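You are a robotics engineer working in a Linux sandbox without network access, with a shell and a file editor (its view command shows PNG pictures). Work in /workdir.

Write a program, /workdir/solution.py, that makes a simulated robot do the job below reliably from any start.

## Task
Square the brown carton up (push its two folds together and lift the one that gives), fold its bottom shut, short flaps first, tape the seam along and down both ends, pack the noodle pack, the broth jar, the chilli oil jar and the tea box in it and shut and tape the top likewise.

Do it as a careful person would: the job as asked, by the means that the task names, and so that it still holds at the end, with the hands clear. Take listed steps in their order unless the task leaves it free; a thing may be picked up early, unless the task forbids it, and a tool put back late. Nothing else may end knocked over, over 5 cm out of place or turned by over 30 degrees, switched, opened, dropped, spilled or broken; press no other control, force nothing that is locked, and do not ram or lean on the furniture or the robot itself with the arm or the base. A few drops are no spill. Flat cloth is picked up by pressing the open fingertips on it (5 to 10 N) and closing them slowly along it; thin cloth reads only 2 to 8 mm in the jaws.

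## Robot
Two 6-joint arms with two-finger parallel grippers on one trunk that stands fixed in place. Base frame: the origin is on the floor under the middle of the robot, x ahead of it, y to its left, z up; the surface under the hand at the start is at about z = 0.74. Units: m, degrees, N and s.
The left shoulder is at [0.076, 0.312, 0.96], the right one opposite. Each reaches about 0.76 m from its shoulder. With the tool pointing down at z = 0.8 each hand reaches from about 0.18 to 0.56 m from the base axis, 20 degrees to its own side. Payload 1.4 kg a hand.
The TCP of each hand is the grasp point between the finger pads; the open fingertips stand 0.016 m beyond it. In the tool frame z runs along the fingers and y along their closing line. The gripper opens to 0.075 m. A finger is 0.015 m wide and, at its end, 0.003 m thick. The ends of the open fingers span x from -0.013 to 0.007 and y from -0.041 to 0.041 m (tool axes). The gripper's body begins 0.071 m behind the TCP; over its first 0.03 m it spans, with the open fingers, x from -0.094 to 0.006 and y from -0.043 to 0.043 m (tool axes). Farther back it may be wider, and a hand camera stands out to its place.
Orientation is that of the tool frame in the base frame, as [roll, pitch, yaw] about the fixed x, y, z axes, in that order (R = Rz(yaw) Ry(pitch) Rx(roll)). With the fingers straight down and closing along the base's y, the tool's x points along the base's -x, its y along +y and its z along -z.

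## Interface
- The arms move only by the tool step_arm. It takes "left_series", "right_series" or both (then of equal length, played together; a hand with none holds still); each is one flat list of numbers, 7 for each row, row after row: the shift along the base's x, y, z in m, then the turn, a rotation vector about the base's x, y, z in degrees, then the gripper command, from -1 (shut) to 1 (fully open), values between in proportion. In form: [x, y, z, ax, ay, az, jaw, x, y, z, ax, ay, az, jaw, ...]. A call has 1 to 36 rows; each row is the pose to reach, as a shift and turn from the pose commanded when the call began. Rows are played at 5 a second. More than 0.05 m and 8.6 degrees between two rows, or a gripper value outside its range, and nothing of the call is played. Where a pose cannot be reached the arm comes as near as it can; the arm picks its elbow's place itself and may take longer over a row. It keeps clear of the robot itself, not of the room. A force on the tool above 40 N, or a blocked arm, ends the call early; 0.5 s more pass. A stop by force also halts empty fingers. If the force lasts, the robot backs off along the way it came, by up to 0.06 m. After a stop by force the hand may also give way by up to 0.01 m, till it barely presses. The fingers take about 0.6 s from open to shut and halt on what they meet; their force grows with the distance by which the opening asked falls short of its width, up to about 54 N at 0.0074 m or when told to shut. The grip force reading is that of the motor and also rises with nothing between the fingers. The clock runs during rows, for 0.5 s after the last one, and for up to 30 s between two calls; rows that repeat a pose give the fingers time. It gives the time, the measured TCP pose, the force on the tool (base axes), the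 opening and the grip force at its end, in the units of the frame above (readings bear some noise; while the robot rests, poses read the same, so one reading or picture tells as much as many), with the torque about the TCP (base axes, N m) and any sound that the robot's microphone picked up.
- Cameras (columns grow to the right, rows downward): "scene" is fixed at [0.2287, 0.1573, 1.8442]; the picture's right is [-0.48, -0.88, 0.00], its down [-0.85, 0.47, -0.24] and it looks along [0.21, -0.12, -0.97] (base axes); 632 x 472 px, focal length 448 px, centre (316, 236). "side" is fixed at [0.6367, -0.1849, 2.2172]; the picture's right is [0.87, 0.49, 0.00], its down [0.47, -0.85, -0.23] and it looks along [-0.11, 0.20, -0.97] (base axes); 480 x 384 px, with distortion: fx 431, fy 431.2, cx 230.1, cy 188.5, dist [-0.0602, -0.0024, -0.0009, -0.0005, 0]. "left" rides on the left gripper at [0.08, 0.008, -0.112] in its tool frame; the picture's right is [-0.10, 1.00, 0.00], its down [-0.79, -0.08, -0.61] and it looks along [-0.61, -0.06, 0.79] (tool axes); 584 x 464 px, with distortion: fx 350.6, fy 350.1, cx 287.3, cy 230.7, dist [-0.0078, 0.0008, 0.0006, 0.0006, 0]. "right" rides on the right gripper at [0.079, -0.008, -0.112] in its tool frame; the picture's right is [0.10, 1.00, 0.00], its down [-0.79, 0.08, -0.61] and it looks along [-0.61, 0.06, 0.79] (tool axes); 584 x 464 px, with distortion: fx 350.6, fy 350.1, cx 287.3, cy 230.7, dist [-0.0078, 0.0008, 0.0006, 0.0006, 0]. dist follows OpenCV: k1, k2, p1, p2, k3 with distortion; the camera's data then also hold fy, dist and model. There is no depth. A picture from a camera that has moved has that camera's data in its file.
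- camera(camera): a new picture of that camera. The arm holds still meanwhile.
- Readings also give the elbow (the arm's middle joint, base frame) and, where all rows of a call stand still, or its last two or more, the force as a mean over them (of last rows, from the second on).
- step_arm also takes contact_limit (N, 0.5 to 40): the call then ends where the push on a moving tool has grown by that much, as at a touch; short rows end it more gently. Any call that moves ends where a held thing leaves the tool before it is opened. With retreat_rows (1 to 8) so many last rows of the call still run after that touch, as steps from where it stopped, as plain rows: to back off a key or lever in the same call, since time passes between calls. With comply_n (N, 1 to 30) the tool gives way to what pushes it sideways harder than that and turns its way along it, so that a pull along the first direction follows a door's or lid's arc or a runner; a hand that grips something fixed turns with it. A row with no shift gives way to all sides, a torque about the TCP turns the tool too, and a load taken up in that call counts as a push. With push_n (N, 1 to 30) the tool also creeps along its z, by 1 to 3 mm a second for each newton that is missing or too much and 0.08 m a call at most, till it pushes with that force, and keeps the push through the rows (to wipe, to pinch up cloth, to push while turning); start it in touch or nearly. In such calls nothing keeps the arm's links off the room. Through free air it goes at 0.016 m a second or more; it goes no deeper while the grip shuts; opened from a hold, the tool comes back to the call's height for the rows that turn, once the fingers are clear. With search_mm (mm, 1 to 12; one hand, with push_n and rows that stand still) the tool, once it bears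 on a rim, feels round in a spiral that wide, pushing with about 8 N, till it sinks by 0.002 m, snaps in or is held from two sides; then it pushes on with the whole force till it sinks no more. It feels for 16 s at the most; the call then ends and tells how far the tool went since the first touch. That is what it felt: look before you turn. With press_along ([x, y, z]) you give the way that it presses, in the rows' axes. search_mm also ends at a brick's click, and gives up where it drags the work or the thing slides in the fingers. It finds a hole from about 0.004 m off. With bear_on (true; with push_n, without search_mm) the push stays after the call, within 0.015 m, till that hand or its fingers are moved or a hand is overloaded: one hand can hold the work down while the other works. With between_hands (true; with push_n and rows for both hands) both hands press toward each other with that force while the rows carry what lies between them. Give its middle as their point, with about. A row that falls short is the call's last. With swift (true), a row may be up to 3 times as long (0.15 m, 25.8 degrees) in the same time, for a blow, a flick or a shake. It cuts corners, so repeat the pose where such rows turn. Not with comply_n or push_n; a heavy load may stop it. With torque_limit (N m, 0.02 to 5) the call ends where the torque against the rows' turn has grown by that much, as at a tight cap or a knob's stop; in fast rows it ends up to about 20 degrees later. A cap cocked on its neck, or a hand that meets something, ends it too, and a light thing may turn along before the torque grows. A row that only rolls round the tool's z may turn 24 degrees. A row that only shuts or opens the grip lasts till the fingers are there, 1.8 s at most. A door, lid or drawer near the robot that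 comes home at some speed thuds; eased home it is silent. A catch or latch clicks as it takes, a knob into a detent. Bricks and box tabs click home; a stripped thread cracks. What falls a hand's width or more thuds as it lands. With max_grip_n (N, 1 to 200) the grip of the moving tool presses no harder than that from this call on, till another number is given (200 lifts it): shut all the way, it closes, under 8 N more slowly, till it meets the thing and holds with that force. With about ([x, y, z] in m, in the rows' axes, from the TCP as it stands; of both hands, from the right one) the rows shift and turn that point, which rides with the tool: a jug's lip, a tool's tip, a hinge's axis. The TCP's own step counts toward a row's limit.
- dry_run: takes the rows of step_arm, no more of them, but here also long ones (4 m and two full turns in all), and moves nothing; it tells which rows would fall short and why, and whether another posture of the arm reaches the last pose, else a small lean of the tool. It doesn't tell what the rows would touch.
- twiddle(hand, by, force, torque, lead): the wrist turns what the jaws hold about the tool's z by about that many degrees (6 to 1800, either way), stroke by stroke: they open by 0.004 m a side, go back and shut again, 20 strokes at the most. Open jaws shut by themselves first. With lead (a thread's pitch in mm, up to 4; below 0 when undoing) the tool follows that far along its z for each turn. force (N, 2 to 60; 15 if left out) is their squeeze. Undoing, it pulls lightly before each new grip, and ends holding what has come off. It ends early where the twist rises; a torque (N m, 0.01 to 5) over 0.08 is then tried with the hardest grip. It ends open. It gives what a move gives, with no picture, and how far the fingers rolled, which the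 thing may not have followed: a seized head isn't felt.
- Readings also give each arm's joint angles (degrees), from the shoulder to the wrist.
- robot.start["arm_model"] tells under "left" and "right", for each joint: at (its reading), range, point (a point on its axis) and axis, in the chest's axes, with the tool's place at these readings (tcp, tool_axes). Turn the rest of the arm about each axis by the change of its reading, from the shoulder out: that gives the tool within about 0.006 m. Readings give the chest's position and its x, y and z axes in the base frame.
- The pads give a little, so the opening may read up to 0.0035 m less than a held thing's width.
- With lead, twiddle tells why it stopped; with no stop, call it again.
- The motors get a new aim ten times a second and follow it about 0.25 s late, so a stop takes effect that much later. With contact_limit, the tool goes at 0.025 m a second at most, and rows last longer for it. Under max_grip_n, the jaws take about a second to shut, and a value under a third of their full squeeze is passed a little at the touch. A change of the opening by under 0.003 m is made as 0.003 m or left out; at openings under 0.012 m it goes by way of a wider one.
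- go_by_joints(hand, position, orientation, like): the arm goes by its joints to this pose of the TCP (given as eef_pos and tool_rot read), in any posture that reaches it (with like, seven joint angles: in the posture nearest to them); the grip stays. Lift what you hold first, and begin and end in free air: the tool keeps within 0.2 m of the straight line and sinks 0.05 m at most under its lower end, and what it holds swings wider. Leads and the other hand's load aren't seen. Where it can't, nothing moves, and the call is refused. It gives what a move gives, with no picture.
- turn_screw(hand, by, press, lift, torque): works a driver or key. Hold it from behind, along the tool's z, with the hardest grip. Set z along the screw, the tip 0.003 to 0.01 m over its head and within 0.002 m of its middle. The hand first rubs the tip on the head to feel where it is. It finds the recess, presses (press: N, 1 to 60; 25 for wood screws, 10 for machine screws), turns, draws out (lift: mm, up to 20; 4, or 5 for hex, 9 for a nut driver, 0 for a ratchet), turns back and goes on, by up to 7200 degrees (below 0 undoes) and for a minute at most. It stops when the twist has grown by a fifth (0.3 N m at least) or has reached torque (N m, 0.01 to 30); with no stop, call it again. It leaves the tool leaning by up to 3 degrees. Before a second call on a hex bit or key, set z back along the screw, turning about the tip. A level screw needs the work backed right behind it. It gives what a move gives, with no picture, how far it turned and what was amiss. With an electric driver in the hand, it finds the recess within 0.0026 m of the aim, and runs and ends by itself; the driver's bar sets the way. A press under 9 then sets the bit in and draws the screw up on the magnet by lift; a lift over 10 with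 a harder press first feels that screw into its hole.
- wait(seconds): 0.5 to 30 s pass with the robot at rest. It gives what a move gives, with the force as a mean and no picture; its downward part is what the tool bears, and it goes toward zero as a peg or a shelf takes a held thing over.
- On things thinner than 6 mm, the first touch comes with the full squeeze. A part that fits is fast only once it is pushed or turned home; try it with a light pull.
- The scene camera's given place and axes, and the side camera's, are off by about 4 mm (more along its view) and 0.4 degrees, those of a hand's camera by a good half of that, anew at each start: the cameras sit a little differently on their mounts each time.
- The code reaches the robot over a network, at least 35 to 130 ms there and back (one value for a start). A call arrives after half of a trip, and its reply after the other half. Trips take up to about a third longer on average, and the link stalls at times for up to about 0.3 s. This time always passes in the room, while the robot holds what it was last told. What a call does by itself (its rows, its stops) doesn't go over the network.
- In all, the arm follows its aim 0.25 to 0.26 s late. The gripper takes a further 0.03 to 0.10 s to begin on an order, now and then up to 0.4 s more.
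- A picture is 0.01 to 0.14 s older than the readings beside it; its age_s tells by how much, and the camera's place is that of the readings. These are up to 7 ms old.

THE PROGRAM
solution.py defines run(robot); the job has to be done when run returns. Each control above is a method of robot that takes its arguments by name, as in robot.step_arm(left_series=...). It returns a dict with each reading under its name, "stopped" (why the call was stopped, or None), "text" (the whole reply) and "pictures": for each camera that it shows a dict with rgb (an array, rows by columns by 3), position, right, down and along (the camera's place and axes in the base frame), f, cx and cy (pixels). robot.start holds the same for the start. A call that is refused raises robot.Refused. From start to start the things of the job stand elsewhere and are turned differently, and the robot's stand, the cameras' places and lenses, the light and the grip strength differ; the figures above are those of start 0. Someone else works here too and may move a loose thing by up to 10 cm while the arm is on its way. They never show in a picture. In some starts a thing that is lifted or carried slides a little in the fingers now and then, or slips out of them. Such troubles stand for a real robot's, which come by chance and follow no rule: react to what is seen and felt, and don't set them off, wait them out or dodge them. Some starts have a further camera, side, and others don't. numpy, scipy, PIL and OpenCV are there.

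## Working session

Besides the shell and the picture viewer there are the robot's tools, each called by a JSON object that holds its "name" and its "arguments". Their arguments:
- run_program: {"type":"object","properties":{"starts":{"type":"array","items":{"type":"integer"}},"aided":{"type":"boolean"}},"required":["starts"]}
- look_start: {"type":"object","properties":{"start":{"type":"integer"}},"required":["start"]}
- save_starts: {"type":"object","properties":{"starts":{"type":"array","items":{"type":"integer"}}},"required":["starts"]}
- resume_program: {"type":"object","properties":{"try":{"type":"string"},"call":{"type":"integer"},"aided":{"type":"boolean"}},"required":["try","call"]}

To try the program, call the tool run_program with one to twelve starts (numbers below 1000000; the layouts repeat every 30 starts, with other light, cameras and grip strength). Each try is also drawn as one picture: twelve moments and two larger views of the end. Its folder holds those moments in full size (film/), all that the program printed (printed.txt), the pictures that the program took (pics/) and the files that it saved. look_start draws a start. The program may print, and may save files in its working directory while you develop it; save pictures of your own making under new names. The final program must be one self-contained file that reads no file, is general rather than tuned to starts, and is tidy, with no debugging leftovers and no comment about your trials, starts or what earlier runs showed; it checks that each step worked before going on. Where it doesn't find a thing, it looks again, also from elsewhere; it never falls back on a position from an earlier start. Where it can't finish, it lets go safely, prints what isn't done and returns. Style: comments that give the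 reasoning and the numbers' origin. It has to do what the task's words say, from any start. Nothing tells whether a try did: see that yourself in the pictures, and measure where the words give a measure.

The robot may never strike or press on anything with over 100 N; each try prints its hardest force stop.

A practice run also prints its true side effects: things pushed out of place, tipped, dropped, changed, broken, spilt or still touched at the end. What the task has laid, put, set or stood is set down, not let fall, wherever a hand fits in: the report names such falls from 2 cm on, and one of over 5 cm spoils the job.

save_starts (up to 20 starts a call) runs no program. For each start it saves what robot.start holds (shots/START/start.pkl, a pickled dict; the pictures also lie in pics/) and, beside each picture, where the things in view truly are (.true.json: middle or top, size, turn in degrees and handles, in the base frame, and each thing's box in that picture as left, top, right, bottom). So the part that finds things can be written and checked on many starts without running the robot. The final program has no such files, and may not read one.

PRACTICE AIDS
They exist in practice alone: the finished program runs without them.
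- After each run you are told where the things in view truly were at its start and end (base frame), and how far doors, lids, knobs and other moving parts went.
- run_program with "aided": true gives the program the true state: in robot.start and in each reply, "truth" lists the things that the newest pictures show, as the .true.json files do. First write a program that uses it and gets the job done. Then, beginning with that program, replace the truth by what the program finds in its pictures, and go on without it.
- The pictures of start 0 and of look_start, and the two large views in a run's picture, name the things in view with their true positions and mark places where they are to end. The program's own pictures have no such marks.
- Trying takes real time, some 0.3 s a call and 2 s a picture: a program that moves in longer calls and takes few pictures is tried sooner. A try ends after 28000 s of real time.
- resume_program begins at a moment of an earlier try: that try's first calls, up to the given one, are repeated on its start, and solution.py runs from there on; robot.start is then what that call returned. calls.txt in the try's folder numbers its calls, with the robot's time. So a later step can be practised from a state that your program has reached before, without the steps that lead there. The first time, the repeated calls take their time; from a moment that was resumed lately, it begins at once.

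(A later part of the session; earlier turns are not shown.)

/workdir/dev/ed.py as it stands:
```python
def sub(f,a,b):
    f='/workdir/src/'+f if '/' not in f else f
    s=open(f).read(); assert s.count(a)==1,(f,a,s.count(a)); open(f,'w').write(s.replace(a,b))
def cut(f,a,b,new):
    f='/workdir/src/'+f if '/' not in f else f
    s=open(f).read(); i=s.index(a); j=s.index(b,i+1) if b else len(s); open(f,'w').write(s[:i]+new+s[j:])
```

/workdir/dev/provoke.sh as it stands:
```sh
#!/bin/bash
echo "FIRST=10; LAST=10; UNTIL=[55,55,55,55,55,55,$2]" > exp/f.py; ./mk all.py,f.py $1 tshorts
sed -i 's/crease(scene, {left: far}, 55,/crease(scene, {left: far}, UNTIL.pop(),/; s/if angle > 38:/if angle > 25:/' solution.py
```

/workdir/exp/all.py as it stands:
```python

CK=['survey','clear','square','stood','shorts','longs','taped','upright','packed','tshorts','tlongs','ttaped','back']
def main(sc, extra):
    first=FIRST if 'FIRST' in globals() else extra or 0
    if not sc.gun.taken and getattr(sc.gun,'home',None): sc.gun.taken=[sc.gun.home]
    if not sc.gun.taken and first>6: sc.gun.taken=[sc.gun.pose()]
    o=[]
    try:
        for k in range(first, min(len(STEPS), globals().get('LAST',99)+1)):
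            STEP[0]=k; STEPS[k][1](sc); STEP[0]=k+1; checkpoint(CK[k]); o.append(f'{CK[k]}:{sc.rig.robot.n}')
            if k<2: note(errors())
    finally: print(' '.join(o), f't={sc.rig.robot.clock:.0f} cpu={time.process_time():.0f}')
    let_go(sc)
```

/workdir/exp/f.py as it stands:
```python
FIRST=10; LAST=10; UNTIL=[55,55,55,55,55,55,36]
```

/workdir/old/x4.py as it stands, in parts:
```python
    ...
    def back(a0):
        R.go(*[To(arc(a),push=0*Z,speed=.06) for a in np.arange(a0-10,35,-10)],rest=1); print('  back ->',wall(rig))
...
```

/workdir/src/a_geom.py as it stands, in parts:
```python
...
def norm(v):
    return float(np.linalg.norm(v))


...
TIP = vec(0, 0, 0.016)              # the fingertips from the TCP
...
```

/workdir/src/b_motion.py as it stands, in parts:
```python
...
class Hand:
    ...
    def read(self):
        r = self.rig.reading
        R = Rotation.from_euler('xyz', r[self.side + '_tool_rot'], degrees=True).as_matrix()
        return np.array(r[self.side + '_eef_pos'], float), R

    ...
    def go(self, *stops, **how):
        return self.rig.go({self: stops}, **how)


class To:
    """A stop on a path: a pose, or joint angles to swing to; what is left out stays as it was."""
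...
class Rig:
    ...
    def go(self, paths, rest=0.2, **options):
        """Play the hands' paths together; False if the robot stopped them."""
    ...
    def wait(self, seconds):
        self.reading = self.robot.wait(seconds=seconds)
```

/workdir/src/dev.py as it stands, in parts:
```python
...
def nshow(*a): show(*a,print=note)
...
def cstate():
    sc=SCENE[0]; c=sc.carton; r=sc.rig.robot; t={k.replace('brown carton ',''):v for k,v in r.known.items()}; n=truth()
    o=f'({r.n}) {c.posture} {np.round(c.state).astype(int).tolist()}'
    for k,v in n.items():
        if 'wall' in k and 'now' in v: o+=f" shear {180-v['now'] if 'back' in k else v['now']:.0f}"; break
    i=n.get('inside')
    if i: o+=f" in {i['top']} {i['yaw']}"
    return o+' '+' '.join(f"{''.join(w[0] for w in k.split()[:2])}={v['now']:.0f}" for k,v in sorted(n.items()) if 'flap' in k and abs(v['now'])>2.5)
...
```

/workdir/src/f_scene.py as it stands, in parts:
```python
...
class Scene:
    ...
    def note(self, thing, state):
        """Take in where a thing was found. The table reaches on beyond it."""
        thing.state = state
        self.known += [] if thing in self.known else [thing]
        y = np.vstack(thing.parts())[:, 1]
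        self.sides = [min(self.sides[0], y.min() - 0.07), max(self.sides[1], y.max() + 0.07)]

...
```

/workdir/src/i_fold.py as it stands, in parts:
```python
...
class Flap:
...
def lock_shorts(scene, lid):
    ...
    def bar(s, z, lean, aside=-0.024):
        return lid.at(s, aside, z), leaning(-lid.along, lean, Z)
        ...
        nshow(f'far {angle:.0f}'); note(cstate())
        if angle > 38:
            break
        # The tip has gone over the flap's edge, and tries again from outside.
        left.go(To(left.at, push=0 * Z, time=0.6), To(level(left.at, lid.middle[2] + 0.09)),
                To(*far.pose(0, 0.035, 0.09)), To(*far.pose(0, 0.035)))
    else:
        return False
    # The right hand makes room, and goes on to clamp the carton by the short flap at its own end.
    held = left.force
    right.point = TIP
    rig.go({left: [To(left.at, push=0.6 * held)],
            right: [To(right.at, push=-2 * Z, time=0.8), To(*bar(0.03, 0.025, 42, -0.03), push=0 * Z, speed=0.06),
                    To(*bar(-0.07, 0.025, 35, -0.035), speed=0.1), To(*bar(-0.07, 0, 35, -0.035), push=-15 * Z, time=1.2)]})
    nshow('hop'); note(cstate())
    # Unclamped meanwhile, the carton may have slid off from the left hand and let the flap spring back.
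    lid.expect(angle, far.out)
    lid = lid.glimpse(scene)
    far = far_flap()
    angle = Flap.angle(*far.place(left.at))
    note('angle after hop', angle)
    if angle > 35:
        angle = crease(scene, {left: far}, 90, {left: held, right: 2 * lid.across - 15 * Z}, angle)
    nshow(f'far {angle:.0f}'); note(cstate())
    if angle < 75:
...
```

{"name": "resume_program", "arguments": {"try": "097_start205", "call": 577, "aided": true}}

```text
start 205: the program ran to its end; ended at 1298 s after 145 calls; force stops 0; side effects: none; picture: runs/100_start205/film.png
truly, at the start (base frame, m): noodle pack middle [0.607, 0.41, 0.761], turned -171.0 degrees; brown carton inside top [0.514, 0.191, 0.813], turned -152.0 degrees; broth jar middle [0.579, -0.122, 0.773], turned -8.0 degrees; chilli oil jar middle [0.659, -0.085, 0.769], turned 111.0 degrees; tea box middle [0.407, 0.381, 0.77], turned -34.0 degrees; brown carton back bottom flap middle [0.371, 0.161, 0.751], turned to 0.0 degrees (shut 90.0, open 0.0); brown carton right bottom flap middle [0.338, 0.139, 0.744], turned to -0.0 degrees (shut 90.0, open 0.0); brown carton front bottom flap middle [0.494, 0.228, 0.742], turned to 0.0 degrees (shut 90.0, open 0.0); brown carton back wall middle [0.41, 0.09, 0.751], turned to 178.0 degrees (shut 90.0, open 0.0); brown carton right wall middle [0.375, 0.071, 0.744], turned to 2.0 degrees (shut 90.0, open 0.0); brown carton left bottom flap middle [0.531, 0.244, 0.748], turned to 0.0 degrees (shut 90.0, open 0.0); brown carton left wall middle [0.568, 0.176, 0.748], turned to 2.0 degrees (shut 90.0, open 0.0); brown carton back top flap middle [0.449, 0.018, 0.751], turned to 0.0 degrees (shut 90.0, open 0.0); brown carton right top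 flap middle [0.412, 0.003, 0.744], turned to -0.0 degrees (shut 90.0, open 0.0); red tape gun middle [0.6, -0.364, 0.769], turned 29.0 degrees; brown carton front top flap middle [0.572, 0.085, 0.742], turned to 0.0 degrees (shut 90.0, open 0.0)
truly, at the end (base frame, m): brown carton middle [0.489, 0.038, 0.787], turned -31.0 degrees; noodle pack middle [0.452, 0.005, 0.767], turned 149.0 degrees; brown carton inside top [0.453, -0.024, 0.748], turned -31.0 degrees; chilli oil jar middle [0.459, -0.068, 0.774], turned 71.0 degrees; brown carton back top flap middle [0.436, -0.064, 0.855], turned to 52.9 degrees (shut 90.0, open 0.0); brown carton back wall middle [0.422, -0.089, 0.787], turned to 92.8 degrees (shut 90.0, open 0.0); red tape gun middle [0.611, -0.356, 0.769], turned 30.0 degrees; brown carton left top flap middle [0.391, 0.015, 0.83], turned to 88.7 degrees (shut 90.0, open 0.0); brown carton left wall middle [0.359, 0.031, 0.787], turned to 87.2 degrees (shut 90.0, open 0.0); brown carton right top flap middle [0.521, -0.065, 0.829], turned to 89.9 degrees (shut 90.0, open 0.0)
truly, parts that move: brown carton back bottom flap turns from 90 (shut) to 0 (open) degrees: 0 at the start, 0 to 90.2 on the way, 90 at the end; brown carton right bottom flap turns from 90 (shut) to 0 (open) degrees: -0 at the start, -0 to 89.9 on the way, 89.7 at the end; brown carton front bottom flap turns from 90 (shut) to 0 (open) degrees: 0 at the start, 0 to 90.2 on the way, 90 at the end; brown carton back wall turns from 90 (shut) to 0 (open) degrees: 178 at the start, 92.7 to 178 on the way, 92.8 at the end; brown carton right wall turns from 90 (shut) to 0 (open) degrees: 2 at the start, 2 to 87.3 on the way, 87.2 at the end; brown carton left bottom flap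 turns from 90 (shut) to 0 (open) degrees: 0 at the start, 0 to 89.9 on the way, 89.7 at the end; brown carton left wall turns from 90 (shut) to 0 (open) degrees: 2 at the start, 2 to 87.3 on the way, 87.2 at the end; brown carton back top flap turns from 90 (shut) to 0 (open) degrees: 0 at the start, -0.1 to 90.3 on the way, 52.9 at the end
  (703) STOP stopped in row 6 (left hand): the arm was blocked (hand on something outside); the commanded pose is now the m
tlongs:720 t=1289 cpu=9
slack 618r:2
```

```bash
cd /workdir && grep -vE '^\[' runs/100_start205/notes.txt | sed -E 's/[bflr]b=[0-9]+ ?//g; s/90, 90, 90, 90, 90, //' | cut -c1-190 | head -70
```

```text
(579) upright [353, -1, -92, 4, 62, -1, 60] shear 87 in [0.351, 0.001, 0.748] -92.0 lt=63 rt=62 sup 0.94 n320 d[0.7 0.9 0.2 0. ]
(590) upright [362, 8, -62, 4, 62, -1, 60] shear 87 in [0.358, 0.004, 0.748] -62.0 lt=63 rt=62 sup 0.75 n258 d[0.9 0.8 0.2 0. ]
(597) heel |r [ 0.357 -0.045  0.821] e[-4 -4 -8] F[ 0.4  0.8 -0.8]
(597) upright [362, 8, -62, 4, 62, -1, 60] shear 87 in [0.358, 0.005, 0.748] -62.0 lt=63 rt=97
(598) bar |r [ 0.335 -0.005  0.814] e[-4 -6 -7] F[  0.5   0.5 -16.6]
(598) upright [362, 8, -62, 4, 62, -1, 60] shear 87 in [0.356, 0.006, 0.748] -61.0 lt=98 rt=105
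glimpse (600) upright [363, 7, -59, 4, 90, -1, 90] shear 87 lt=98 rt=105
12:4.7/4,-17 15:5.7/5,-17 18:7.1/5,-17 24:7.7/5,-16 26:7.4/6,-16 29:7.8/6,-16 44:6.8/6,-16
(609) far 44 |l [0.381 0.045 0.873] e[-13   3  -6] F[-8.6 -0.  -2.1] |r [ 0.336 -0.006  0.813] e[-2 -6 -8] F[  5.1   3.3 -16.4]
(609) upright [363, 7, -59, 4, 90, -1, 90] shear 87 ft=40 lt=100 rt=105
(610) hop |l [0.37  0.042 0.878] e[-11  -3   4] F[-3.2 -0.5 -3. ] |r [ 0.365 -0.075  0.82 ] e[-3 -4 -9] F[  0.6  -0.5 -12.8]
(610) upright [363, 7, -59, 4, 90, -1, 90] shear 87 ft=35 lt=88 rt=105
glimpse (612) upright [351, -2, -55, 44, 90, -1, 90] shear 87 in [0.345, -0.002, 0.748] -56.0 ft=35 lt=88 rt=105
angle after hop 40.04136804106765
60:6.1/2,-12 67:9.2/2,-12 75:11.2/1,-12 84:13.1/1,-12
(618) far 84 |l [0.339 0.058 0.835] e[ 5  4 -3] F[  1.9  -0.5 -15.4] |r [ 0.362 -0.071  0.82 ] e[-7  1 -9] F[  2.4  -1.5 -12. ]
(618) upright [351, -2, -55, 44, 90, -1, 90] shear 87 ft=90 lt=90 rt=105
glimpse (624) upright [331, -4, -48, 90, 90, -1, 90] shear 87 ft=90 lt=90 rt=90
17:3.9 33:1.9 46:-0.1
glimpse (634) upright [327, -5, -47, 90, 90, -1, 90] shear 87 bt=20 ft=90 lt=90 rt=90
25:-3.5 39:-2.0 50:-0.5 58:2.1 64:4.4 69:5.5 72:6.6 74:8.9 75:9.6 76:10.0 76:10.1 77:9.2 77:8.8
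glimpse (654) upright [323, -5, -46, 90, 90, -1, 90] shear 87 bt=18 ft=90 lt=90 rt=90
23:2.9 40:-0.8 51:0.6 60:1.1 64:4.1 70:6.0 73:7.3 76:8.4 77:8.9 77:9.2 77:9.5 77:9.7 77:9.9
(673) upright [323, -5, -46, 90, 90, -1, 90] shear 87 bt=19 ft=90 lt=90 rt=90
(676) upright [310, 0, -43, 52, 89, 12, 90] shear 87 in [0.307, 0.0, 0.748] -44.0 bt=19 ft=52 lt=89 rt=88 sup 0.89 n324 d[0.7 0.7 0.2 0. ]
hypotheses [52. 12.]0.89 [17. 15.]0.72 [18. 65.]0.71 [52. 14.]0.89 [52. 65.]0.88
(678) upright [310, 0, -43, 52, 89, 12, 90] shear 87 in [0.307, 0.0, 0.748] -44.0 bt=19 ft=52 lt=89 rt=88 sup 0.89 n328 d[0.7 0.7 0.2 0. ]
(685) upright [480, -39, -31, 52, 89, 12, 90] shear 87 in [0.475, -0.039, 0.748] -32.0 bt=19 ft=52 lt=89 rt=88 sup 0.66 n207 d[0.6 0.5 0.1 0. ]
48:-1.3/0,0 62:-1.0/-2,2 68:1.9/-2,2 77:3.3/-2,2 86:4.6/-2,2
glimpse (702) upright [476, -37, -32, 90, 89, 12, 90] shear 87 bt=19 ft=90 lt=90 rt=90
glimpse (705) upright [463, -28, -31, 90, 89, 12, 90] shear 87 bt=19 ft=90 lt=90 rt=90
22:-0.1 35:1.6 46:3.4 57:5.3 73:5.2 87:5.9
(717) upright [463, -28, -31, 90, 89, 90, 90] shear 87 bt=90 ft=90 lt=90 rt=90
(720) upright [454, -23, -30, 62, 90, 52, 90] shear 87 in [0.453, -0.024, 0.748] -31.0 bt=53 ft=53 lt=89 rt=90 sup 0.88 n198 d[0.8 0.8 0.3 0. ]
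hypotheses [62. 52.]0.88 [13. 10.]0.65 [13. 52.]0.66 [65. 10.]0.85 [64. 52.]0.88
== tlongs call 720 t=1289 cpu=9
```

```bash
cd /workdir && sed -i 's/if angle > 25:/if angle > 15:/' dev/provoke.sh && dev/provoke.sh 097_start205 24
```

```text
resume 097_start205 577
```

{"name": "resume_program", "arguments": {"try": "097_start205", "call": 577, "aided": true}}

```text
start 205: the program ran to its end; ended at 1342 s after 140 calls; force stops 0; side effects: none; picture: runs/101_start205/film.png
truly, at the start (base frame, m): noodle pack middle [0.607, 0.41, 0.761], turned -171.0 degrees; brown carton inside top [0.514, 0.191, 0.813], turned -152.0 degrees; broth jar middle [0.579, -0.122, 0.773], turned -8.0 degrees; chilli oil jar middle [0.659, -0.085, 0.769], turned 111.0 degrees; tea box middle [0.407, 0.381, 0.77], turned -34.0 degrees; brown carton back bottom flap middle [0.371, 0.161, 0.751], turned to 0.0 degrees (shut 90.0, open 0.0); brown carton right bottom flap middle [0.338, 0.139, 0.744], turned to -0.0 degrees (shut 90.0, open 0.0); brown carton front bottom flap middle [0.494, 0.228, 0.742], turned to 0.0 degrees (shut 90.0, open 0.0); brown carton back wall middle [0.41, 0.09, 0.751], turned to 178.0 degrees (shut 90.0, open 0.0); brown carton right wall middle [0.375, 0.071, 0.744], turned to 2.0 degrees (shut 90.0, open 0.0); brown carton left bottom flap middle [0.531, 0.244, 0.748], turned to 0.0 degrees (shut 90.0, open 0.0); brown carton left wall middle [0.568, 0.176, 0.748], turned to 2.0 degrees (shut 90.0, open 0.0); brown carton back top flap middle [0.449, 0.018, 0.751], turned to 0.0 degrees (shut 90.0, open 0.0); brown carton right top flap middle [0.412, 0.003, 0.744], turned to -0.0 degrees (shut 90.0, open 0.0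); red tape gun middle [0.6, -0.364, 0.769], turned 29.0 degrees; brown carton front top flap middle [0.572, 0.085, 0.742], turned to 0.0 degrees (shut 90.0, open 0.0)
truly, at the end (base frame, m): brown carton middle [0.419, 0.047, 0.787], turned -59.0 degrees; noodle pack middle [0.37, 0.034, 0.767], turned 122.0 degrees; brown carton inside top [0.357, 0.009, 0.748], turned -59.0 degrees; brown carton left top flap middle [0.32, 0.072, 0.83], turned to 88.6 degrees (shut 90.0, open 0.0); brown carton left wall middle [0.3, 0.102, 0.787], turned to 87.5 degrees (shut 90.0, open 0.0); brown carton right top flap middle [0.397, -0.059, 0.83], turned to 88.6 degrees (shut 90.0, open 0.0); brown carton front top flap middle [0.394, 0.032, 0.855], turned to 52.9 degrees (shut 90.0, open 0.0); brown carton right wall middle [0.417, -0.089, 0.787], turned to 87.5 degrees (shut 90.0, open 0.0); brown carton back top flap middle [0.323, -0.019, 0.855], turned to 52.5 degrees (shut 90.0, open 0.0); red tape gun middle [0.611, -0.356, 0.769], turned 30.0 degrees; brown carton back wall middle [0.299, -0.033, 0.787], turned to 92.5 degrees (shut 90.0, open 0.0); brown carton right bottom flap middle [0.397, -0.059, 0.745], turned to 89.7 degrees (shut 90.0, open 0.0)
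truly, parts that move: brown carton back bottom flap turns from 90 (shut) to 0 (open) degrees: 0 at the start, 0 to 90.2 on the way, 90 at the end; brown carton right bottom flap turns from 90 (shut) to 0 (open) degrees: -0 at the start, -0 to 89.9 on the way, 89.7 at the end; brown carton front bottom flap turns from 90 (shut) to 0 (open) degrees: 0 at the start, 0 to 90.2 on the way, 90 at the end; brown carton back wall turns from 90 (shut) to 0 (open) degrees: 178 at the start, 92.5 to 178 on the way, 92.5 at the end; brown carton right wall turns from 90 (shut) to 0 (open) degrees: 2 at the start, 2 to 87.5 on the way, 87.5 at the end; brown carton left bottom flap turns from 90 (shut) to 0 (open) degrees: 0 at the start, 0 to 89.9 on the way, 89.7 at the end; brown carton left wall turns from 90 (shut) to 0 (open) degrees: 2 at the start, 2 to 87.5 on the way, 87.5 at the end; brown carton back top flap turns from 90 (shut) to 0 (open) degrees: 0 at the start, -3.5 to 90.3 on the way, 52.5 at the end
  (678) the right forearm leant on something, up to 4 N
tlongs:715 t=1332 cpu=11
```

```bash
cd /workdir && grep -vE '^\[' runs/101_start205/notes.txt | sed -E 's/[bflr]b=[0-9]+ ?//g; s/90, 90, 90, 90, 90, //' | cut -c1-190 | tail -n +7 | head -70
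```

```text
glimpse (597) upright [358, 9, -60, 4, 90, -1, 90] shear 87 lt=101 rt=105
13:4.7/4,-16 15:5.7/4,-16 17:7.0/4,-16 18:8.1/4,-16
(603) far 18 |l [0.404 0.042 0.882] e[ 1  1 -1] F[-5.1 -6.  -3.4] |r [ 0.334 -0.002  0.812] e[-2 -5 -9] F[  3.3   1.7 -15.8]
(603) upright [358, 9, -60, 4, 90, -1, 90] shear 87 ft=14 lt=102 rt=105
(604) hop |l [0.392 0.036 0.883] e[-12  -6   1] F[-1.4 -1.8 -1.8] |r [ 0.362 -0.078  0.813] e[ -2  -9 -16] F[  0.3  -0.  -11.1]
(604) upright [358, 9, -60, 4, 90, -1, 90] shear 87 lt=81 rt=104
glimpse (606) upright [354, -36, -52, 18, 90, -1, 90] shear 87 in [0.348, -0.037, 0.748] -53.0 lt=81 rt=104
angle after hop 2.417889042490416
(606) far 2 |l [0.392 0.036 0.883] e[-12  -6   1] F[-1.4 -1.8 -1.8] |r [ 0.362 -0.078  0.813] e[ -2  -9 -16] F[  0.3  -0.  -11.1]
(606) upright [354, -36, -52, 18, 90, -1, 90] shear 87 in [0.348, -0.037, 0.748] -53.0 lt=81 rt=104
(607) upright [354, -36, -52, 1, 90, -1, 90] shear 87 in [0.348, -0.037, 0.748] -53.0 lt=80 rt=104
(610) upright [351, -46, -55, 5, 93, -1, 83] shear 87 in [0.346, -0.046, 0.748] -57.0 lt=80 rt=62 sup 0.95 n260 d[0.8 0.8 0.3 0. ]
hypotheses [ 5. -1.]0.95 [ 4. -1.]0.95 [ 5. 72.]0.81 [70. -1.]0.86 [68. 71.]0.72
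(612) upright [351, -45, -55, 5, 93, -1, 83] shear 87 in [0.346, -0.046, 0.748] -57.0 lt=80 rt=62 sup 0.95 n261 d[0.7 0.8 0.3 0. ]
(622) upright [370, -4, -71, 5, 93, -1, 83] shear 87 in [0.367, -0.004, 0.748] -71.0 lt=63 rt=62 sup 0.87 n347 d[0.7 0.8 0.2 0. ]
(630) upright [359, 9, -63, 5, 93, -1, 83] shear 87 in [0.356, 0.003, 0.748] -64.0 lt=63 rt=62 sup 0.80 n272 d[0.9 0.7 0.2 0. ]
(635) heel |r [ 0.354 -0.045  0.822] e[-2 -5 -7] F[-0.2  1.3 -0.9]
(635) upright [359, 9, -63, 5, 93, -1, 83] shear 87 in [0.356, 0.004, 0.748] -64.0 lt=63 rt=97
(636) bar |r [ 0.334 -0.003  0.814] e[-1 -5 -7] F[ -0.1   0.1 -16.3]
(636) upright [359, 9, -63, 5, 93, -1, 83] shear 87 in [0.346, 0.008, 0.748] -59.0 lt=98 rt=105
glimpse (638) upright [352, 8, -58, 5, 90, -1, 90] shear 87 lt=98 rt=105
14:4.5/4,-16 17:6.1/3,-16 20:7.8/3,-16 31:7.9/3,-16 46:7.0/2,-16 46:8.4/2,-16 47:10.8/2,-16 48:13.1/2,-16
(649) far 48 |l [0.368 0.054 0.868] e[6 2 0] F[-6.8 -5.7 -9.7] |r [ 0.334 -0.003  0.813] e[-1 -5 -8] F[  1.6   0.9 -16. ]
(649) upright [352, 8, -58, 5, 90, -1, 90] shear 87 ft=42 lt=100 rt=105
(650) hop |l [0.342 0.057 0.854] e[-25   2 -13] F[-1.7 -1.2 -1.8] |r [ 0.358 -0.076  0.817] e[ -2  -6 -12] F[  0.3  -0.  -12.2]
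(650) upright [352, 8, -58, 5, 90, -1, 90] shear 87 bt=-3 ft=23 lt=88 rt=105
glimpse (652) upright [331, -20, -42, 48, 90, -1, 90] shear 87 in [0.327, -0.02, 0.748] -43.0 bt=-3 ft=23 lt=88 rt=105
angle after hop 32.72889769633123
(652) far 33 |l [0.342 0.057 0.854] e[-25   2 -13] F[-1.7 -1.2 -1.8] |r [ 0.358 -0.076  0.817] e[ -2  -6 -12] F[  0.3  -0.  -12.2]
(652) upright [331, -20, -42, 48, 90, -1, 90] shear 87 in [0.327, -0.02, 0.748] -43.0 bt=-3 ft=23 lt=88 rt=105
(653) upright [331, -20, -42, 16, 90, -1, 90] shear 87 in [0.327, -0.02, 0.748] -43.0 bt=-4 ft=23 lt=88 rt=105
(656) upright [325, -29, -49, 24, 92, 0, 82] shear 87 in [0.32, -0.029, 0.748] -50.0 ft=20 lt=88 rt=75 sup 0.91 n269 d[0.7 0.8 0.3 0. ]
hypotheses [24.  0.]0.91 [24.  0.]0.90 [24. 73.]0.76 [66.  0.]0.80 [62. 69.]0.63
(658) upright [325, -29, -49, 24, 92, 0, 82] shear 87 in [0.32, -0.029, 0.748] -50.0 ft=20 lt=88 rt=75 sup 0.93 n273 d[0.7 0.8 0.3 0. ]
(671) upright [367, 5, -63, 24, 92, 0, 82] shear 87 in [0.364, 0.002, 0.748] -63.0 ft=20 lt=88 rt=75 sup 0.74 n302 d[0.9 0.8 0.2 0. ]
(677) heel |r [ 0.361 -0.047  0.821] e[-4 -3 -8] F[ 0.3  0.1 -0.3]
(677) upright [367, 5, -63, 24, 92, 0, 82] shear 87 in [0.364, 0.002, 0.748] -63.0 ft=20 lt=88 rt=98
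(678) bar |r [ 0.342 -0.006  0.815] e[-2 -4 -6] F[  0.2  -0.  -16.5]
(678) upright [367, 5, -63, 24, 92, 0, 82] shear 87 in [0.357, 0.009, 0.748] -59.0 ft=20 lt=97 rt=105
glimpse (680) upright [362, 7, -59, 24, 90, 0, 90] shear 87 ft=20 lt=97 rt=105
26:2.1/4,-16 33:3.4/4,-16 35:4.5/4,-16 42:5.7/4,-16 48:6.2/4,-16 50:6.5/3,-16
(688) far 50 |l [0.376 0.051 0.868] e[4 0 1] F[-4.1 -1.5 -4.9] |r [ 0.342 -0.006  0.814] e[-1 -4 -7] F[  3.1   1.6 -16.2]
(688) upright [362, 7, -59, 24, 90, 0, 90] shear 87 ft=49 lt=98 rt=105
(689) hop |l [0.377 0.052 0.868] e[1 0 0] F[-2.7 -0.8 -2.7] |r [ 0.366 -0.073  0.821] e[-3 -2 -8] F[  0.5  -0.9 -12.7]
(689) upright [362, 7, -59, 24, 90, 0, 90] shear 87 ft=48 lt=88 rt=105
glimpse (691) upright [362, 8, -59, 50, 90, 0, 90] shear 87 in [0.357, 0.009, 0.748] -59.0 ft=48 lt=88 rt=105
angle after hop 51.64189255103204
60:5.4/2,-13 69:6.1/2,-13 91:5.6/2,-13
(696) far 91 |l [0.332 0.069 0.836] e[-18   5  -2] F[  1.4  -2.5 -12.5] |r [ 0.366 -0.073  0.821] e[-2 -2 -8] F[  1.9   0.  -12.7]
(696) upright [362, 8, -59, 50, 90, 0, 90] shear 87 in [0.357, 0.009, 0.748] -59.0 ft=90 lt=90 rt=105
glimpse (700) upright [360, 9, -58, 90, 90, 0, 90] shear 87 ft=90 lt=90 rt=90
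19:4.5 34:3.9 46:1.9 57:2.6 66:5.6 79:5.0 89:4.9
(712) upright [360, 9, -58, 90, 90, 90, 90] shear 88 bt=90 ft=90 lt=90 rt=90
(715) upright [359, 8, -58, 52, 91, 61, 91] shear 88 in [0.357, 0.009, 0.748] -59.0 bt=52 ft=53 lt=89 rt=89 sup 0.84 n208 d[0.8 0.8 0.2 0. ]
hypotheses [52. 61.]0.84 [14. 15.]0.63 [14. 60.]0.74 [52. 15.]0.76 [52. 61.]0.83
== tlongs call 715 t=1332 cpu=11
```

```bash
cd /workdir && python3 - <<'E'
exec(open('dev/ed.py').read())
sub('i_fold.py','''    held = left.force
    right.point = TIP
    rig.go({left: [To(left.at, push=0.6 * held)],''','''    # Meanwhile the left one eases off and pushes more steeply, or it would slide the carton away.
    held = left.force * min(1, 7.5 / norm(left.force))
    right.point = TIP
    rig.go({left: [To(left.at, push=0.5 * held - 1.8 * Z)],''')
sub('i_fold.py','''    # Unclamped meanwhile, the carton may have slid off from the left hand and let the flap spring back.
''','''    # If it has slid all the same, the flap has sprung back.
''')
E
dev/provoke.sh 097_start205 44
```

```text
resume 097_start205 577
```

{"name": "resume_program", "arguments": {"try": "097_start205", "call": 577, "aided": true}}

```text
start 205: the program ran to its end; ended at 1327 s after 130 calls; force stops 0; side effects: none; picture: runs/102_start205/film.png
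truly, at the start (base frame, m): noodle pack middle [0.607, 0.41, 0.761], turned -171.0 degrees; brown carton inside top [0.514, 0.191, 0.813], turned -152.0 degrees; broth jar middle [0.579, -0.122, 0.773], turned -8.0 degrees; chilli oil jar middle [0.659, -0.085, 0.769], turned 111.0 degrees; tea box middle [0.407, 0.381, 0.77], turned -34.0 degrees; brown carton back bottom flap middle [0.371, 0.161, 0.751], turned to 0.0 degrees (shut 90.0, open 0.0); brown carton right bottom flap middle [0.338, 0.139, 0.744], turned to -0.0 degrees (shut 90.0, open 0.0); brown carton front bottom flap middle [0.494, 0.228, 0.742], turned to 0.0 degrees (shut 90.0, open 0.0); brown carton back wall middle [0.41, 0.09, 0.751], turned to 178.0 degrees (shut 90.0, open 0.0); brown carton right wall middle [0.375, 0.071, 0.744], turned to 2.0 degrees (shut 90.0, open 0.0); brown carton left bottom flap middle [0.531, 0.244, 0.748], turned to 0.0 degrees (shut 90.0, open 0.0); brown carton left wall middle [0.568, 0.176, 0.748], turned to 2.0 degrees (shut 90.0, open 0.0); brown carton back top flap middle [0.449, 0.018, 0.751], turned to 0.0 degrees (shut 90.0, open 0.0); brown carton right top flap middle [0.412, 0.003, 0.744], turned to -0.0 degrees (shut 90.0, open 0.0); red tape gun middle [0.6, -0.364, 0.769], turned 29.0 degrees; brown carton front top flap middle [0.572, 0.085, 0.742], turned to 0.0 degrees (shut 90.0, open 0.0)
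truly, at the end (base frame, m): brown carton middle [0.419, 0.042, 0.787], turned -61.0 degrees; noodle pack middle [0.37, 0.032, 0.767], turned 119.0 degrees; brown carton inside top [0.356, 0.007, 0.748], turned -61.0 degrees; brown carton left top flap middle [0.322, 0.072, 0.83], turned to 88.6 degrees (shut 90.0, open 0.0); brown carton left wall middle [0.303, 0.102, 0.787], turned to 87.4 degrees (shut 90.0, open 0.0); brown carton right top flap middle [0.394, -0.063, 0.83], turned to 88.6 degrees (shut 90.0, open 0.0); brown carton front top flap middle [0.394, 0.028, 0.855], turned to 52.9 degrees (shut 90.0, open 0.0); brown carton right wall middle [0.412, -0.093, 0.787], turned to 87.4 degrees (shut 90.0, open 0.0); brown carton back top flap middle [0.321, -0.019, 0.855], turned to 52.5 degrees (shut 90.0, open 0.0); red tape gun middle [0.611, -0.356, 0.769], turned 30.0 degrees; brown carton back wall middle [0.297, -0.033, 0.787], turned to 92.6 degrees (shut 90.0, open 0.0)
truly, parts that move: brown carton back bottom flap turns from 90 (shut) to 0 (open) degrees: 0 at the start, 0 to 90.2 on the way, 90 at the end; brown carton right bottom flap turns from 90 (shut) to 0 (open) degrees: -0 at the start, -0 to 89.9 on the way, 89.7 at the end; brown carton front bottom flap turns from 90 (shut) to 0 (open) degrees: 0 at the start, 0 to 90.2 on the way, 90 at the end; brown carton back wall turns from 90 (shut) to 0 (open) degrees: 178 at the start, 92.6 to 178 on the way, 92.6 at the end; brown carton right wall turns from 90 (shut) to 0 (open) degrees: 2 at the start, 2 to 87.4 on the way, 87.4 at the end; brown carton left bottom flap turns from 90 (shut) to 0 (open) degrees: 0 at the start, 0 to 89.9 on the way, 89.8 at the end; brown carton left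 wall turns from 90 (shut) to 0 (open) degrees: 2 at the start, 2 to 87.4 on the way, 87.4 at the end; brown carton back top flap turns from 90 (shut) to 0 (open) degrees: 0 at the start, -2.3 to 90.3 on the way, 52.5 at the end
  (668) the right forearm leant on something, up to 4 N
tlongs:705 t=1318 cpu=11
```

```bash
cd /workdir && grep -vE '^\[' runs/102_start205/notes.txt | sed -E 's/[bflr]b=[0-9]+ ?//g; s/90, 90, 90, 90, 90, //' | cut -c1-170 | tail -n +6 | head -50
```

```text
(596) upright [361, 8, -63, 4, 62, -1, 60] shear 87 in [0.352, 0.006, 0.748] -60.0 lt=99 rt=105
glimpse (598) upright [359, 7, -59, 4, 90, -1, 90] shear 87 lt=99 rt=105
12:4.8/4,-16 15:6.1/4,-16 18:7.8/4,-16 29:7.7/5,-16 32:7.8/5,-16 47:7.5/5,-16
(606) far 47 |l [0.375 0.046 0.871] e[-6  0 -3] F[-6.3 -1.8 -4.4] |r [ 0.336 -0.005  0.813] e[-2 -6 -8] F[  4.    2.6 -16.2]
(606) upright [359, 7, -59, 4, 90, -1, 90] shear 87 ft=43 lt=100 rt=105
(607) hop |l [0.365 0.051 0.864] e[-10   5  -7] F[-1.8 -1.5 -2.8] |r [ 0.362 -0.078  0.817] e[ -4  -7 -12] F[  0.6  -0.  -12.3]
(607) upright [359, 7, -59, 4, 90, -1, 90] shear 87 ft=23 lt=88 rt=105
glimpse (609) upright [346, -16, -49, 47, 90, -1, 90] shear 87 in [0.339, -0.017, 0.748] -50.0 ft=23 lt=88 rt=105
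angle after hop 31.77004836039715
(609) far 32 |l [0.365 0.051 0.864] e[-10   5  -7] F[-1.8 -1.5 -2.8] |r [ 0.362 -0.078  0.817] e[ -4  -7 -12] F[  0.6  -0.  -12.3]
(609) upright [346, -16, -49, 47, 90, -1, 90] shear 87 in [0.339, -0.017, 0.748] -50.0 ft=23 lt=88 rt=105
(610) upright [346, -16, -49, 16, 90, -1, 90] shear 87 in [0.339, -0.017, 0.748] -50.0 ft=23 lt=88 rt=105
(613) upright [340, -25, -54, 22, 91, 0, 83] shear 87 in [0.337, -0.025, 0.748] -54.0 ft=19 lt=88 rt=74 sup 0.87 n248 d[0.8 0.8 0.3 0. ]
hypotheses [22.  0.]0.87 [22.  0.]0.86 [22. 75.]0.75 [68. -0.]0.77 [65. 73.]0.64
(615) upright [340, -25, -54, 22, 91, 0, 83] shear 87 in [0.337, -0.025, 0.748] -54.0 ft=19 lt=88 rt=74 sup 0.87 n245 d[0.7 0.8 0.3 0. ]
(626) upright [366, -2, -65, 22, 91, 0, 83] shear 87 in [0.363, -0.001, 0.748] -65.0 ft=19 lt=88 rt=73 sup 0.84 n334 d[0.7 0.8 0.2 0. ]
(633) heel |r [ 0.36  -0.053  0.821] e[-2 -2 -8] F[-0.2 -0.2 -0.2]
(633) upright [366, -2, -65, 22, 91, 0, 83] shear 87 in [0.363, -0.001, 0.748] -65.0 ft=19 lt=88 rt=97
(634) bar |r [ 0.342 -0.012  0.814] e[-1 -4 -7] F[ -0.1  -0.2 -16. ]
(634) upright [366, -2, -65, 22, 91, 0, 83] shear 87 in [0.361, 0.002, 0.748] -63.0 ft=19 lt=99 rt=105
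glimpse (636) upright [365, 0, -63, 22, 90, 0, 90] shear 87 ft=19 lt=99 rt=105
28:2.3/3,-16 34:3.5/3,-16 38:4.7/3,-16 45:6.8/2,-16 50:7.5/2,-16
(644) far 50 |l [0.382 0.043 0.869] e[3 0 2] F[-3.4 -3.2 -6. ] |r [ 0.343 -0.012  0.814] e[ 0 -4 -7] F[  1.6   0.5 -15.8]
(644) upright [365, 0, -63, 22, 90, 0, 90] shear 87 ft=48 lt=99 rt=105
(645) hop |l [0.379 0.049 0.862] e[-2  5 -7] F[-1.7 -1.9 -3.1] |r [ 0.367 -0.084  0.829] e[ 2 -6  0] F[ -0.3   2.2 -16.2]
(645) upright [365, 0, -63, 22, 90, 0, 90] shear 87 ft=23 lt=88 rt=93
glimpse (647) upright [350, -10, -51, 50, 90, 0, 90] shear 87 in [0.344, -0.01, 0.748] -52.0 ft=23 lt=88 rt=93
angle after hop 31.906296224669322
(647) far 32 |l [0.379 0.049 0.862] e[-2  5 -7] F[-1.7 -1.9 -3.1] |r [ 0.367 -0.084  0.829] e[ 2 -6  0] F[ -0.3   2.2 -16.2]
(647) upright [350, -10, -51, 50, 90, 0, 90] shear 87 in [0.344, -0.01, 0.748] -52.0 ft=23 lt=88 rt=93
(648) upright [350, -10, -51, 16, 90, 0, 90] shear 87 in [0.344, -0.01, 0.748] -52.0 ft=23 lt=88 rt=93
(651) upright [341, -15, -56, 25, 91, 1, 84] shear 87 in [0.338, -0.014, 0.748] -57.0 ft=22 lt=88 rt=76 sup 0.90 n265 d[0.8 0.8 0.3 0. ]
hypotheses [25.  1.]0.90 [25.  1.]0.89 [25. 75.]0.88 [69.  0.]0.80 [63. 73.]0.75
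(653) upright [341, -15, -56, 25, 91, 1, 84] shear 87 in [0.338, -0.014, 0.748] -57.0 ft=22 lt=88 rt=76 sup 0.89 n264 d[0.7 0.8 0.3 0. ]
(662) upright [364, 3, -64, 25, 91, 1, 84] shear 87 in [0.361, 0.001, 0.748] -64.0 ft=21 lt=88 rt=75 sup 0.75 n299 d[0.9 0.9 0.2 0. ]
(667) heel |r [ 0.359 -0.05   0.821] e[-3 -4 -8] F[ 0.   0.7 -0.6]
(667) upright [364, 3, -64, 25, 91, 1, 84] shear 87 in [0.361, 0.001, 0.748] -64.0 ft=21 lt=88 rt=97
(668) bar |r [ 0.339 -0.007  0.814] e[-2 -3 -7] F[  0.2  -0.8 -15.7]
(668) upright [364, 3, -64, 25, 91, 1, 84] shear 87 in [0.356, 0.008, 0.748] -61.0 ft=21 lt=98 rt=105
glimpse (670) upright [360, 5, -61, 25, 90, 1, 90] shear 87 ft=21 lt=98 rt=105
29:2.0/4,-16 35:3.1/3,-16 38:4.0/3,-16 45:5.6/2,-16 49:6.5/2,-16 52:7.6/2,-16
(678) far 52 |l [0.374 0.049 0.868] e[2 0 1] F[-3.9 -2.6 -6. ] |r [ 0.339 -0.006  0.814] e[-2 -2 -7] F[  1.9  -0.  -15.6]
(678) upright [360, 5, -61, 25, 90, 1, 90] shear 87 ft=50 lt=99 rt=105
(679) hop |l [0.377 0.049 0.87 ] e[3 1 2] F[-2.1 -2.1 -5.5] |r [ 0.361 -0.077  0.821] e[-3 -5 -8] F[  0.4   0.  -13.3]
(679) upright [360, 5, -61, 25, 90, 1, 90] shear 87 ft=47 lt=88 rt=105
glimpse (681) upright [360, 6, -61, 52, 90, 1, 90] shear 87 in [0.356, 0.008, 0.748] -61.0 ft=47 lt=88 rt=105
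angle after hop 50.27181696309519
60:4.6/2,-13 70:3.9/2,-13 91:5.3/2,-13
(686) far 91 |l [0.332 0.07  0.836] e[-18   6  -2] F[  1.5  -3.2 -12.7] |r [ 0.362 -0.077  0.821] e[-2 -4 -8] F[  2.3   0.9 -13. ]
(686) upright [360, 6, -61, 52, 90, 1, 90] shear 87 in [0.356, 0.008, 0.748] -61.0 ft=90 lt=90 rt=105
```

```bash
cd /workdir && python3 - <<'E'
exec(open('dev/ed.py').read())
sub('i_fold.py','''            right: [To(right.at, push=-2 * Z, time=0.8), To(*bar(0.03, 0.025, 42, -0.03), push=0 * Z, speed=0.06),
                    To(*bar(-0.07, 0.025, 35, -0.035), speed=0.1), To(*bar(-0.07, 0, 35, -0.035), push=-15 * Z, time=1.2)]})''',
'''            right: [To(right.at, push=-2 * Z, time=0.8), To(right.at + 0.055 * Z, bar(0, 0, 38)[1], push=0 * Z, speed=0.06),
                    To(*bar(-0.07, 0.045, 35, -0.035), speed=0.1), To(*bar(-0.07, 0, 35, -0.035), push=-15 * Z, time=1.5)]})''')
E
dev/provoke.sh 097_start205 44
```

```text
resume 097_start205 577
```

{"name": "resume_program", "arguments": {"try": "097_start205", "call": 577, "aided": true}}

```text
start 205: the program ran to its end; ended at 1253 s after 96 calls; force stops 0; side effects: none; picture: runs/103_start205/film.png
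truly, at the start (base frame, m): noodle pack middle [0.607, 0.41, 0.761], turned -171.0 degrees; brown carton inside top [0.514, 0.191, 0.813], turned -152.0 degrees; broth jar middle [0.579, -0.122, 0.773], turned -8.0 degrees; chilli oil jar middle [0.659, -0.085, 0.769], turned 111.0 degrees; tea box middle [0.407, 0.381, 0.77], turned -34.0 degrees; brown carton back bottom flap middle [0.371, 0.161, 0.751], turned to 0.0 degrees (shut 90.0, open 0.0); brown carton right bottom flap middle [0.338, 0.139, 0.744], turned to -0.0 degrees (shut 90.0, open 0.0); brown carton front bottom flap middle [0.494, 0.228, 0.742], turned to 0.0 degrees (shut 90.0, open 0.0); brown carton back wall middle [0.41, 0.09, 0.751], turned to 178.0 degrees (shut 90.0, open 0.0); brown carton right wall middle [0.375, 0.071, 0.744], turned to 2.0 degrees (shut 90.0, open 0.0); brown carton left bottom flap middle [0.531, 0.244, 0.748], turned to 0.0 degrees (shut 90.0, open 0.0); brown carton left wall middle [0.568, 0.176, 0.748], turned to 2.0 degrees (shut 90.0, open 0.0); brown carton back top flap middle [0.449, 0.018, 0.751], turned to 0.0 degrees (shut 90.0, open 0.0); brown carton right top flap middle [0.412, 0.003, 0.744], turned to -0.0 degrees (shut 90.0, open 0.0); red tape gun middle [0.6, -0.364, 0.769], turned 29.0 degrees; brown carton front top flap middle [0.572, 0.085, 0.742], turned to 0.0 degrees (shut 90.0, open 0.0)
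truly, at the end (base frame, m): brown carton middle [0.416, 0.041, 0.787], turned -61.0 degrees; noodle pack middle [0.367, 0.031, 0.767], turned 119.0 degrees; brown carton inside top [0.353, 0.006, 0.748], turned -61.0 degrees; brown carton left top flap middle [0.319, 0.071, 0.83], turned to 88.6 degrees (shut 90.0, open 0.0); brown carton left wall middle [0.3, 0.101, 0.787], turned to 87.4 degrees (shut 90.0, open 0.0); brown carton right top flap middle [0.391, -0.064, 0.83], turned to 88.6 degrees (shut 90.0, open 0.0); brown carton right wall middle [0.409, -0.094, 0.787], turned to 87.4 degrees (shut 90.0, open 0.0); brown carton front top flap middle [0.391, 0.027, 0.855], turned to 52.9 degrees (shut 90.0, open 0.0); brown carton back top flap middle [0.318, -0.021, 0.855], turned to 52.3 degrees (shut 90.0, open 0.0); red tape gun middle [0.611, -0.356, 0.769], turned 30.0 degrees; brown carton back wall middle [0.294, -0.034, 0.787], turned to 92.6 degrees (shut 90.0, open 0.0); brown carton right bottom flap middle [0.391, -0.064, 0.745], turned to 89.7 degrees (shut 90.0, open 0.0)
truly, parts that move: brown carton back bottom flap turns from 90 (shut) to 0 (open) degrees: 0 at the start, 0 to 90.2 on the way, 90 at the end; brown carton right bottom flap turns from 90 (shut) to 0 (open) degrees: -0 at the start, -0 to 89.9 on the way, 89.7 at the end; brown carton front bottom flap turns from 90 (shut) to 0 (open) degrees: 0 at the start, 0 to 90.2 on the way, 90 at the end; brown carton back wall turns from 90 (shut) to 0 (open) degrees: 178 at the start, 92.6 to 178 on the way, 92.6 at the end; brown carton right wall turns from 90 (shut) to 0 (open) degrees: 2 at the start, 2 to 87.4 on the way, 87.4 at the end; brown carton left bottom flap turns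 from 90 (shut) to 0 (open) degrees: 0 at the start, 0 to 89.9 on the way, 89.8 at the end; brown carton left wall turns from 90 (shut) to 0 (open) degrees: 2 at the start, 2 to 87.4 on the way, 87.4 at the end; brown carton back top flap turns from 90 (shut) to 0 (open) degrees: 0 at the start, -2.5 to 90.3 on the way, 52.3 at the end
  (632) the right forearm leant on something, up to 5 N
tlongs:671 t=1243 cpu=8
```

```bash
cd /workdir && grep -vE '^\[' runs/103_start205/notes.txt | sed -E 's/[bflr]b=[0-9]+ ?//g; s/90, 90, 90, 90, 90, //' | cut -c1-170 | tail -n +6 | grep -A1 -E "far|hop|glimpse" | head -50
```

```text
glimpse (598) upright [360, 7, -58, 4, 90, -1, 90] shear 87 lt=97 rt=105
13:5.0/4,-17 16:6.2/5,-17 20:8.0/5,-17 29:8.4/5,-17 34:7.8/5,-17 47:7.5/5,-17
(607) far 47 |l [0.378 0.048 0.869] e[-3  2 -6] F[-6.5 -1.3 -4.5] |r [ 0.338 -0.007  0.814] e[-1 -5 -7] F[  4.4   3.1 -16.6]
(607) upright [360, 7, -58, 4, 90, -1, 90] shear 87 ft=43 lt=99 rt=105
(608) hop |l [0.367 0.053 0.861] e[-11   6  -8] F[-1.8 -1.6 -3. ] |r [ 0.36  -0.075  0.822] e[-6 -4 -7] F[  0.9  -0.2 -13.3]
(608) upright [360, 7, -58, 4, 90, -1, 90] shear 87 ft=21 lt=88 rt=105
glimpse (610) upright [334, -2, -48, 47, 90, -1, 90] shear 87 in [0.328, -0.002, 0.748] -50.0 ft=21 lt=88 rt=105
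angle after hop 30.814853611207514
(610) far 31 |l [0.367 0.053 0.861] e[-11   6  -8] F[-1.8 -1.6 -3. ] |r [ 0.36  -0.075  0.822] e[-6 -4 -7] F[  0.9  -0.2 -13.3]
(610) upright [334, -2, -48, 47, 90, -1, 90] shear 87 in [0.328, -0.002, 0.748] -50.0 ft=21 lt=88 rt=105
--
glimpse (634) upright [357, 4, -61, 21, 90, 0, 90] shear 87 ft=18 lt=98 rt=105
24:3.1/4,-16 32:3.4/4,-16 35:4.5/3,-16 39:6.0/3,-16 48:7.6/3,-16 49:7.9/3,-16
(642) far 49 |l [0.373 0.048 0.868] e[4 0 1] F[-3.7 -2.9 -6.4] |r [ 0.337 -0.007  0.814] e[-2 -3 -7] F[  2.9   0.9 -16. ]
(642) upright [357, 4, -61, 21, 90, 0, 90] shear 87 ft=48 lt=98 rt=105
(643) hop |l [0.376 0.049 0.869] e[3 1 1] F[-1.9 -2.1 -5.4] |r [ 0.355 -0.078  0.82 ] e[-6 -4 -9] F[  0.8  -0.5 -12.9]
(643) upright [357, 4, -61, 21, 90, 0, 90] shear 87 ft=46 lt=88 rt=105
glimpse (645) upright [357, 5, -61, 49, 90, 0, 90] shear 87 in [0.353, 0.006, 0.748] -61.0 ft=46 lt=88 rt=105
angle after hop 49.27681798134073
57:5.1/2,-13 64:4.6/3,-13 73:4.7/3,-13 92:7.7/3,-13
(651) far 92 |l [0.329 0.067 0.836] e[-19   5  -2] F[  1.6  -2.6 -14.2] |r [ 0.356 -0.078  0.82 ] e[-5 -4 -9] F[  3.4   0.9 -12.8]
(651) upright [357, 5, -61, 49, 90, 0, 90] shear 87 in [0.353, 0.006, 0.748] -61.0 ft=90 lt=90 rt=105
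glimpse (656) upright [355, 6, -60, 90, 90, 0, 90] shear 87 ft=90 lt=90 rt=90
19:3.2 34:3.2 45:2.5 55:3.9 68:3.9 81:3.2 87:4.7
```

```bash
cd /workdir && python3 - <<'E'
exec(open('dev/ed.py').read())
sub('i_fold.py','''    # The right hand makes room, and goes on to clamp the carton by the short flap at its own end.
    # Meanwhile the left one eases off and pushes more steeply, or it would slide the carton away.
    held = left.force * min(1, 7.5 / norm(left.force))
    right.point = TIP
    rig.go({left: [To(left.at, push=0.5 * held - 1.8 * Z)],''','''    # The right hand makes room, and goes on to clamp the carton by the short flap at its own end.
    # The crease has to creep first: fresh, it springs back hard enough to slide the carton away.
    rig.wait(8)
    nshow('crept'); note(cstate())
    held = left.force * min(1, 7.5 / norm(left.force))
    right.point = TIP
    rig.go({left: [To(left.at, push=0.6 * held)],''')
E
dev/provoke.sh 097_start205 44
```

```text
resume 097_start205 577
```

{"name": "resume_program", "arguments": {"try": "097_start205", "call": 577, "aided": true}}

```text
start 205: the program ran to its end; ended at 1276 s after 102 calls; force stops 0; side effects: none; picture: runs/104_start205/film.png
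truly, at the start (base frame, m): noodle pack middle [0.607, 0.41, 0.761], turned -171.0 degrees; brown carton inside top [0.514, 0.191, 0.813], turned -152.0 degrees; broth jar middle [0.579, -0.122, 0.773], turned -8.0 degrees; chilli oil jar middle [0.659, -0.085, 0.769], turned 111.0 degrees; tea box middle [0.407, 0.381, 0.77], turned -34.0 degrees; brown carton back bottom flap middle [0.371, 0.161, 0.751], turned to 0.0 degrees (shut 90.0, open 0.0); brown carton right bottom flap middle [0.338, 0.139, 0.744], turned to -0.0 degrees (shut 90.0, open 0.0); brown carton front bottom flap middle [0.494, 0.228, 0.742], turned to 0.0 degrees (shut 90.0, open 0.0); brown carton back wall middle [0.41, 0.09, 0.751], turned to 178.0 degrees (shut 90.0, open 0.0); brown carton right wall middle [0.375, 0.071, 0.744], turned to 2.0 degrees (shut 90.0, open 0.0); brown carton left bottom flap middle [0.531, 0.244, 0.748], turned to 0.0 degrees (shut 90.0, open 0.0); brown carton left wall middle [0.568, 0.176, 0.748], turned to 2.0 degrees (shut 90.0, open 0.0); brown carton back top flap middle [0.449, 0.018, 0.751], turned to 0.0 degrees (shut 90.0, open 0.0); brown carton right top flap middle [0.412, 0.003, 0.744], turned to -0.0 degrees (shut 90.0, open 0.0); red tape gun middle [0.6, -0.364, 0.769], turned 29.0 degrees; brown carton front top flap middle [0.572, 0.085, 0.742], turned to 0.0 degrees (shut 90.0, open 0.0)
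truly, at the end (base frame, m): brown carton middle [0.394, 0.051, 0.787], turned -51.0 degrees; noodle pack middle [0.347, 0.033, 0.767], turned 129.0 degrees; brown carton inside top [0.338, 0.006, 0.748], turned -51.0 degrees; brown carton left top flap middle [0.293, 0.064, 0.83], turned to 88.6 degrees (shut 90.0, open 0.0); brown carton left wall middle [0.269, 0.09, 0.787], turned to 87.4 degrees (shut 90.0, open 0.0); brown carton front top flap middle [0.372, 0.033, 0.855], turned to 52.9 degrees (shut 90.0, open 0.0); brown carton right top flap middle [0.387, -0.056, 0.83], turned to 88.6 degrees (shut 90.0, open 0.0); brown carton back top flap middle [0.308, -0.026, 0.855], turned to 52.5 degrees (shut 90.0, open 0.0); brown carton right wall middle [0.41, -0.083, 0.787], turned to 87.4 degrees (shut 90.0, open 0.0); red tape gun middle [0.611, -0.356, 0.769], turned 30.0 degrees; brown carton back wall middle [0.286, -0.044, 0.787], turned to 92.6 degrees (shut 90.0, open 0.0)
truly, parts that move: brown carton back bottom flap turns from 90 (shut) to 0 (open) degrees: 0 at the start, 0 to 90.2 on the way, 90 at the end; brown carton right bottom flap turns from 90 (shut) to 0 (open) degrees: -0 at the start, -0 to 89.9 on the way, 89.7 at the end; brown carton front bottom flap turns from 90 (shut) to 0 (open) degrees: 0 at the start, 0 to 90.2 on the way, 90 at the end; brown carton back wall turns from 90 (shut) to 0 (open) degrees: 178 at the start, 92.6 to 178 on the way, 92.6 at the end; brown carton right wall turns from 90 (shut) to 0 (open) degrees: 2 at the start, 2 to 87.4 on the way, 87.4 at the end; brown carton left bottom flap turns from 90 (shut) to 0 (open) degrees: 0 at the start, 0 to 89.9 on the way, 89.8 at the end; brown carton left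 wall turns from 90 (shut) to 0 (open) degrees: 2 at the start, 2 to 87.4 on the way, 87.4 at the end; brown carton back top flap turns from 90 (shut) to 0 (open) degrees: 0 at the start, -2.8 to 90.3 on the way, 52.5 at the end
  (635) the right forearm leant on something, up to 5 N
tlongs:677 t=1267 cpu=8
slack 657r:-2
```

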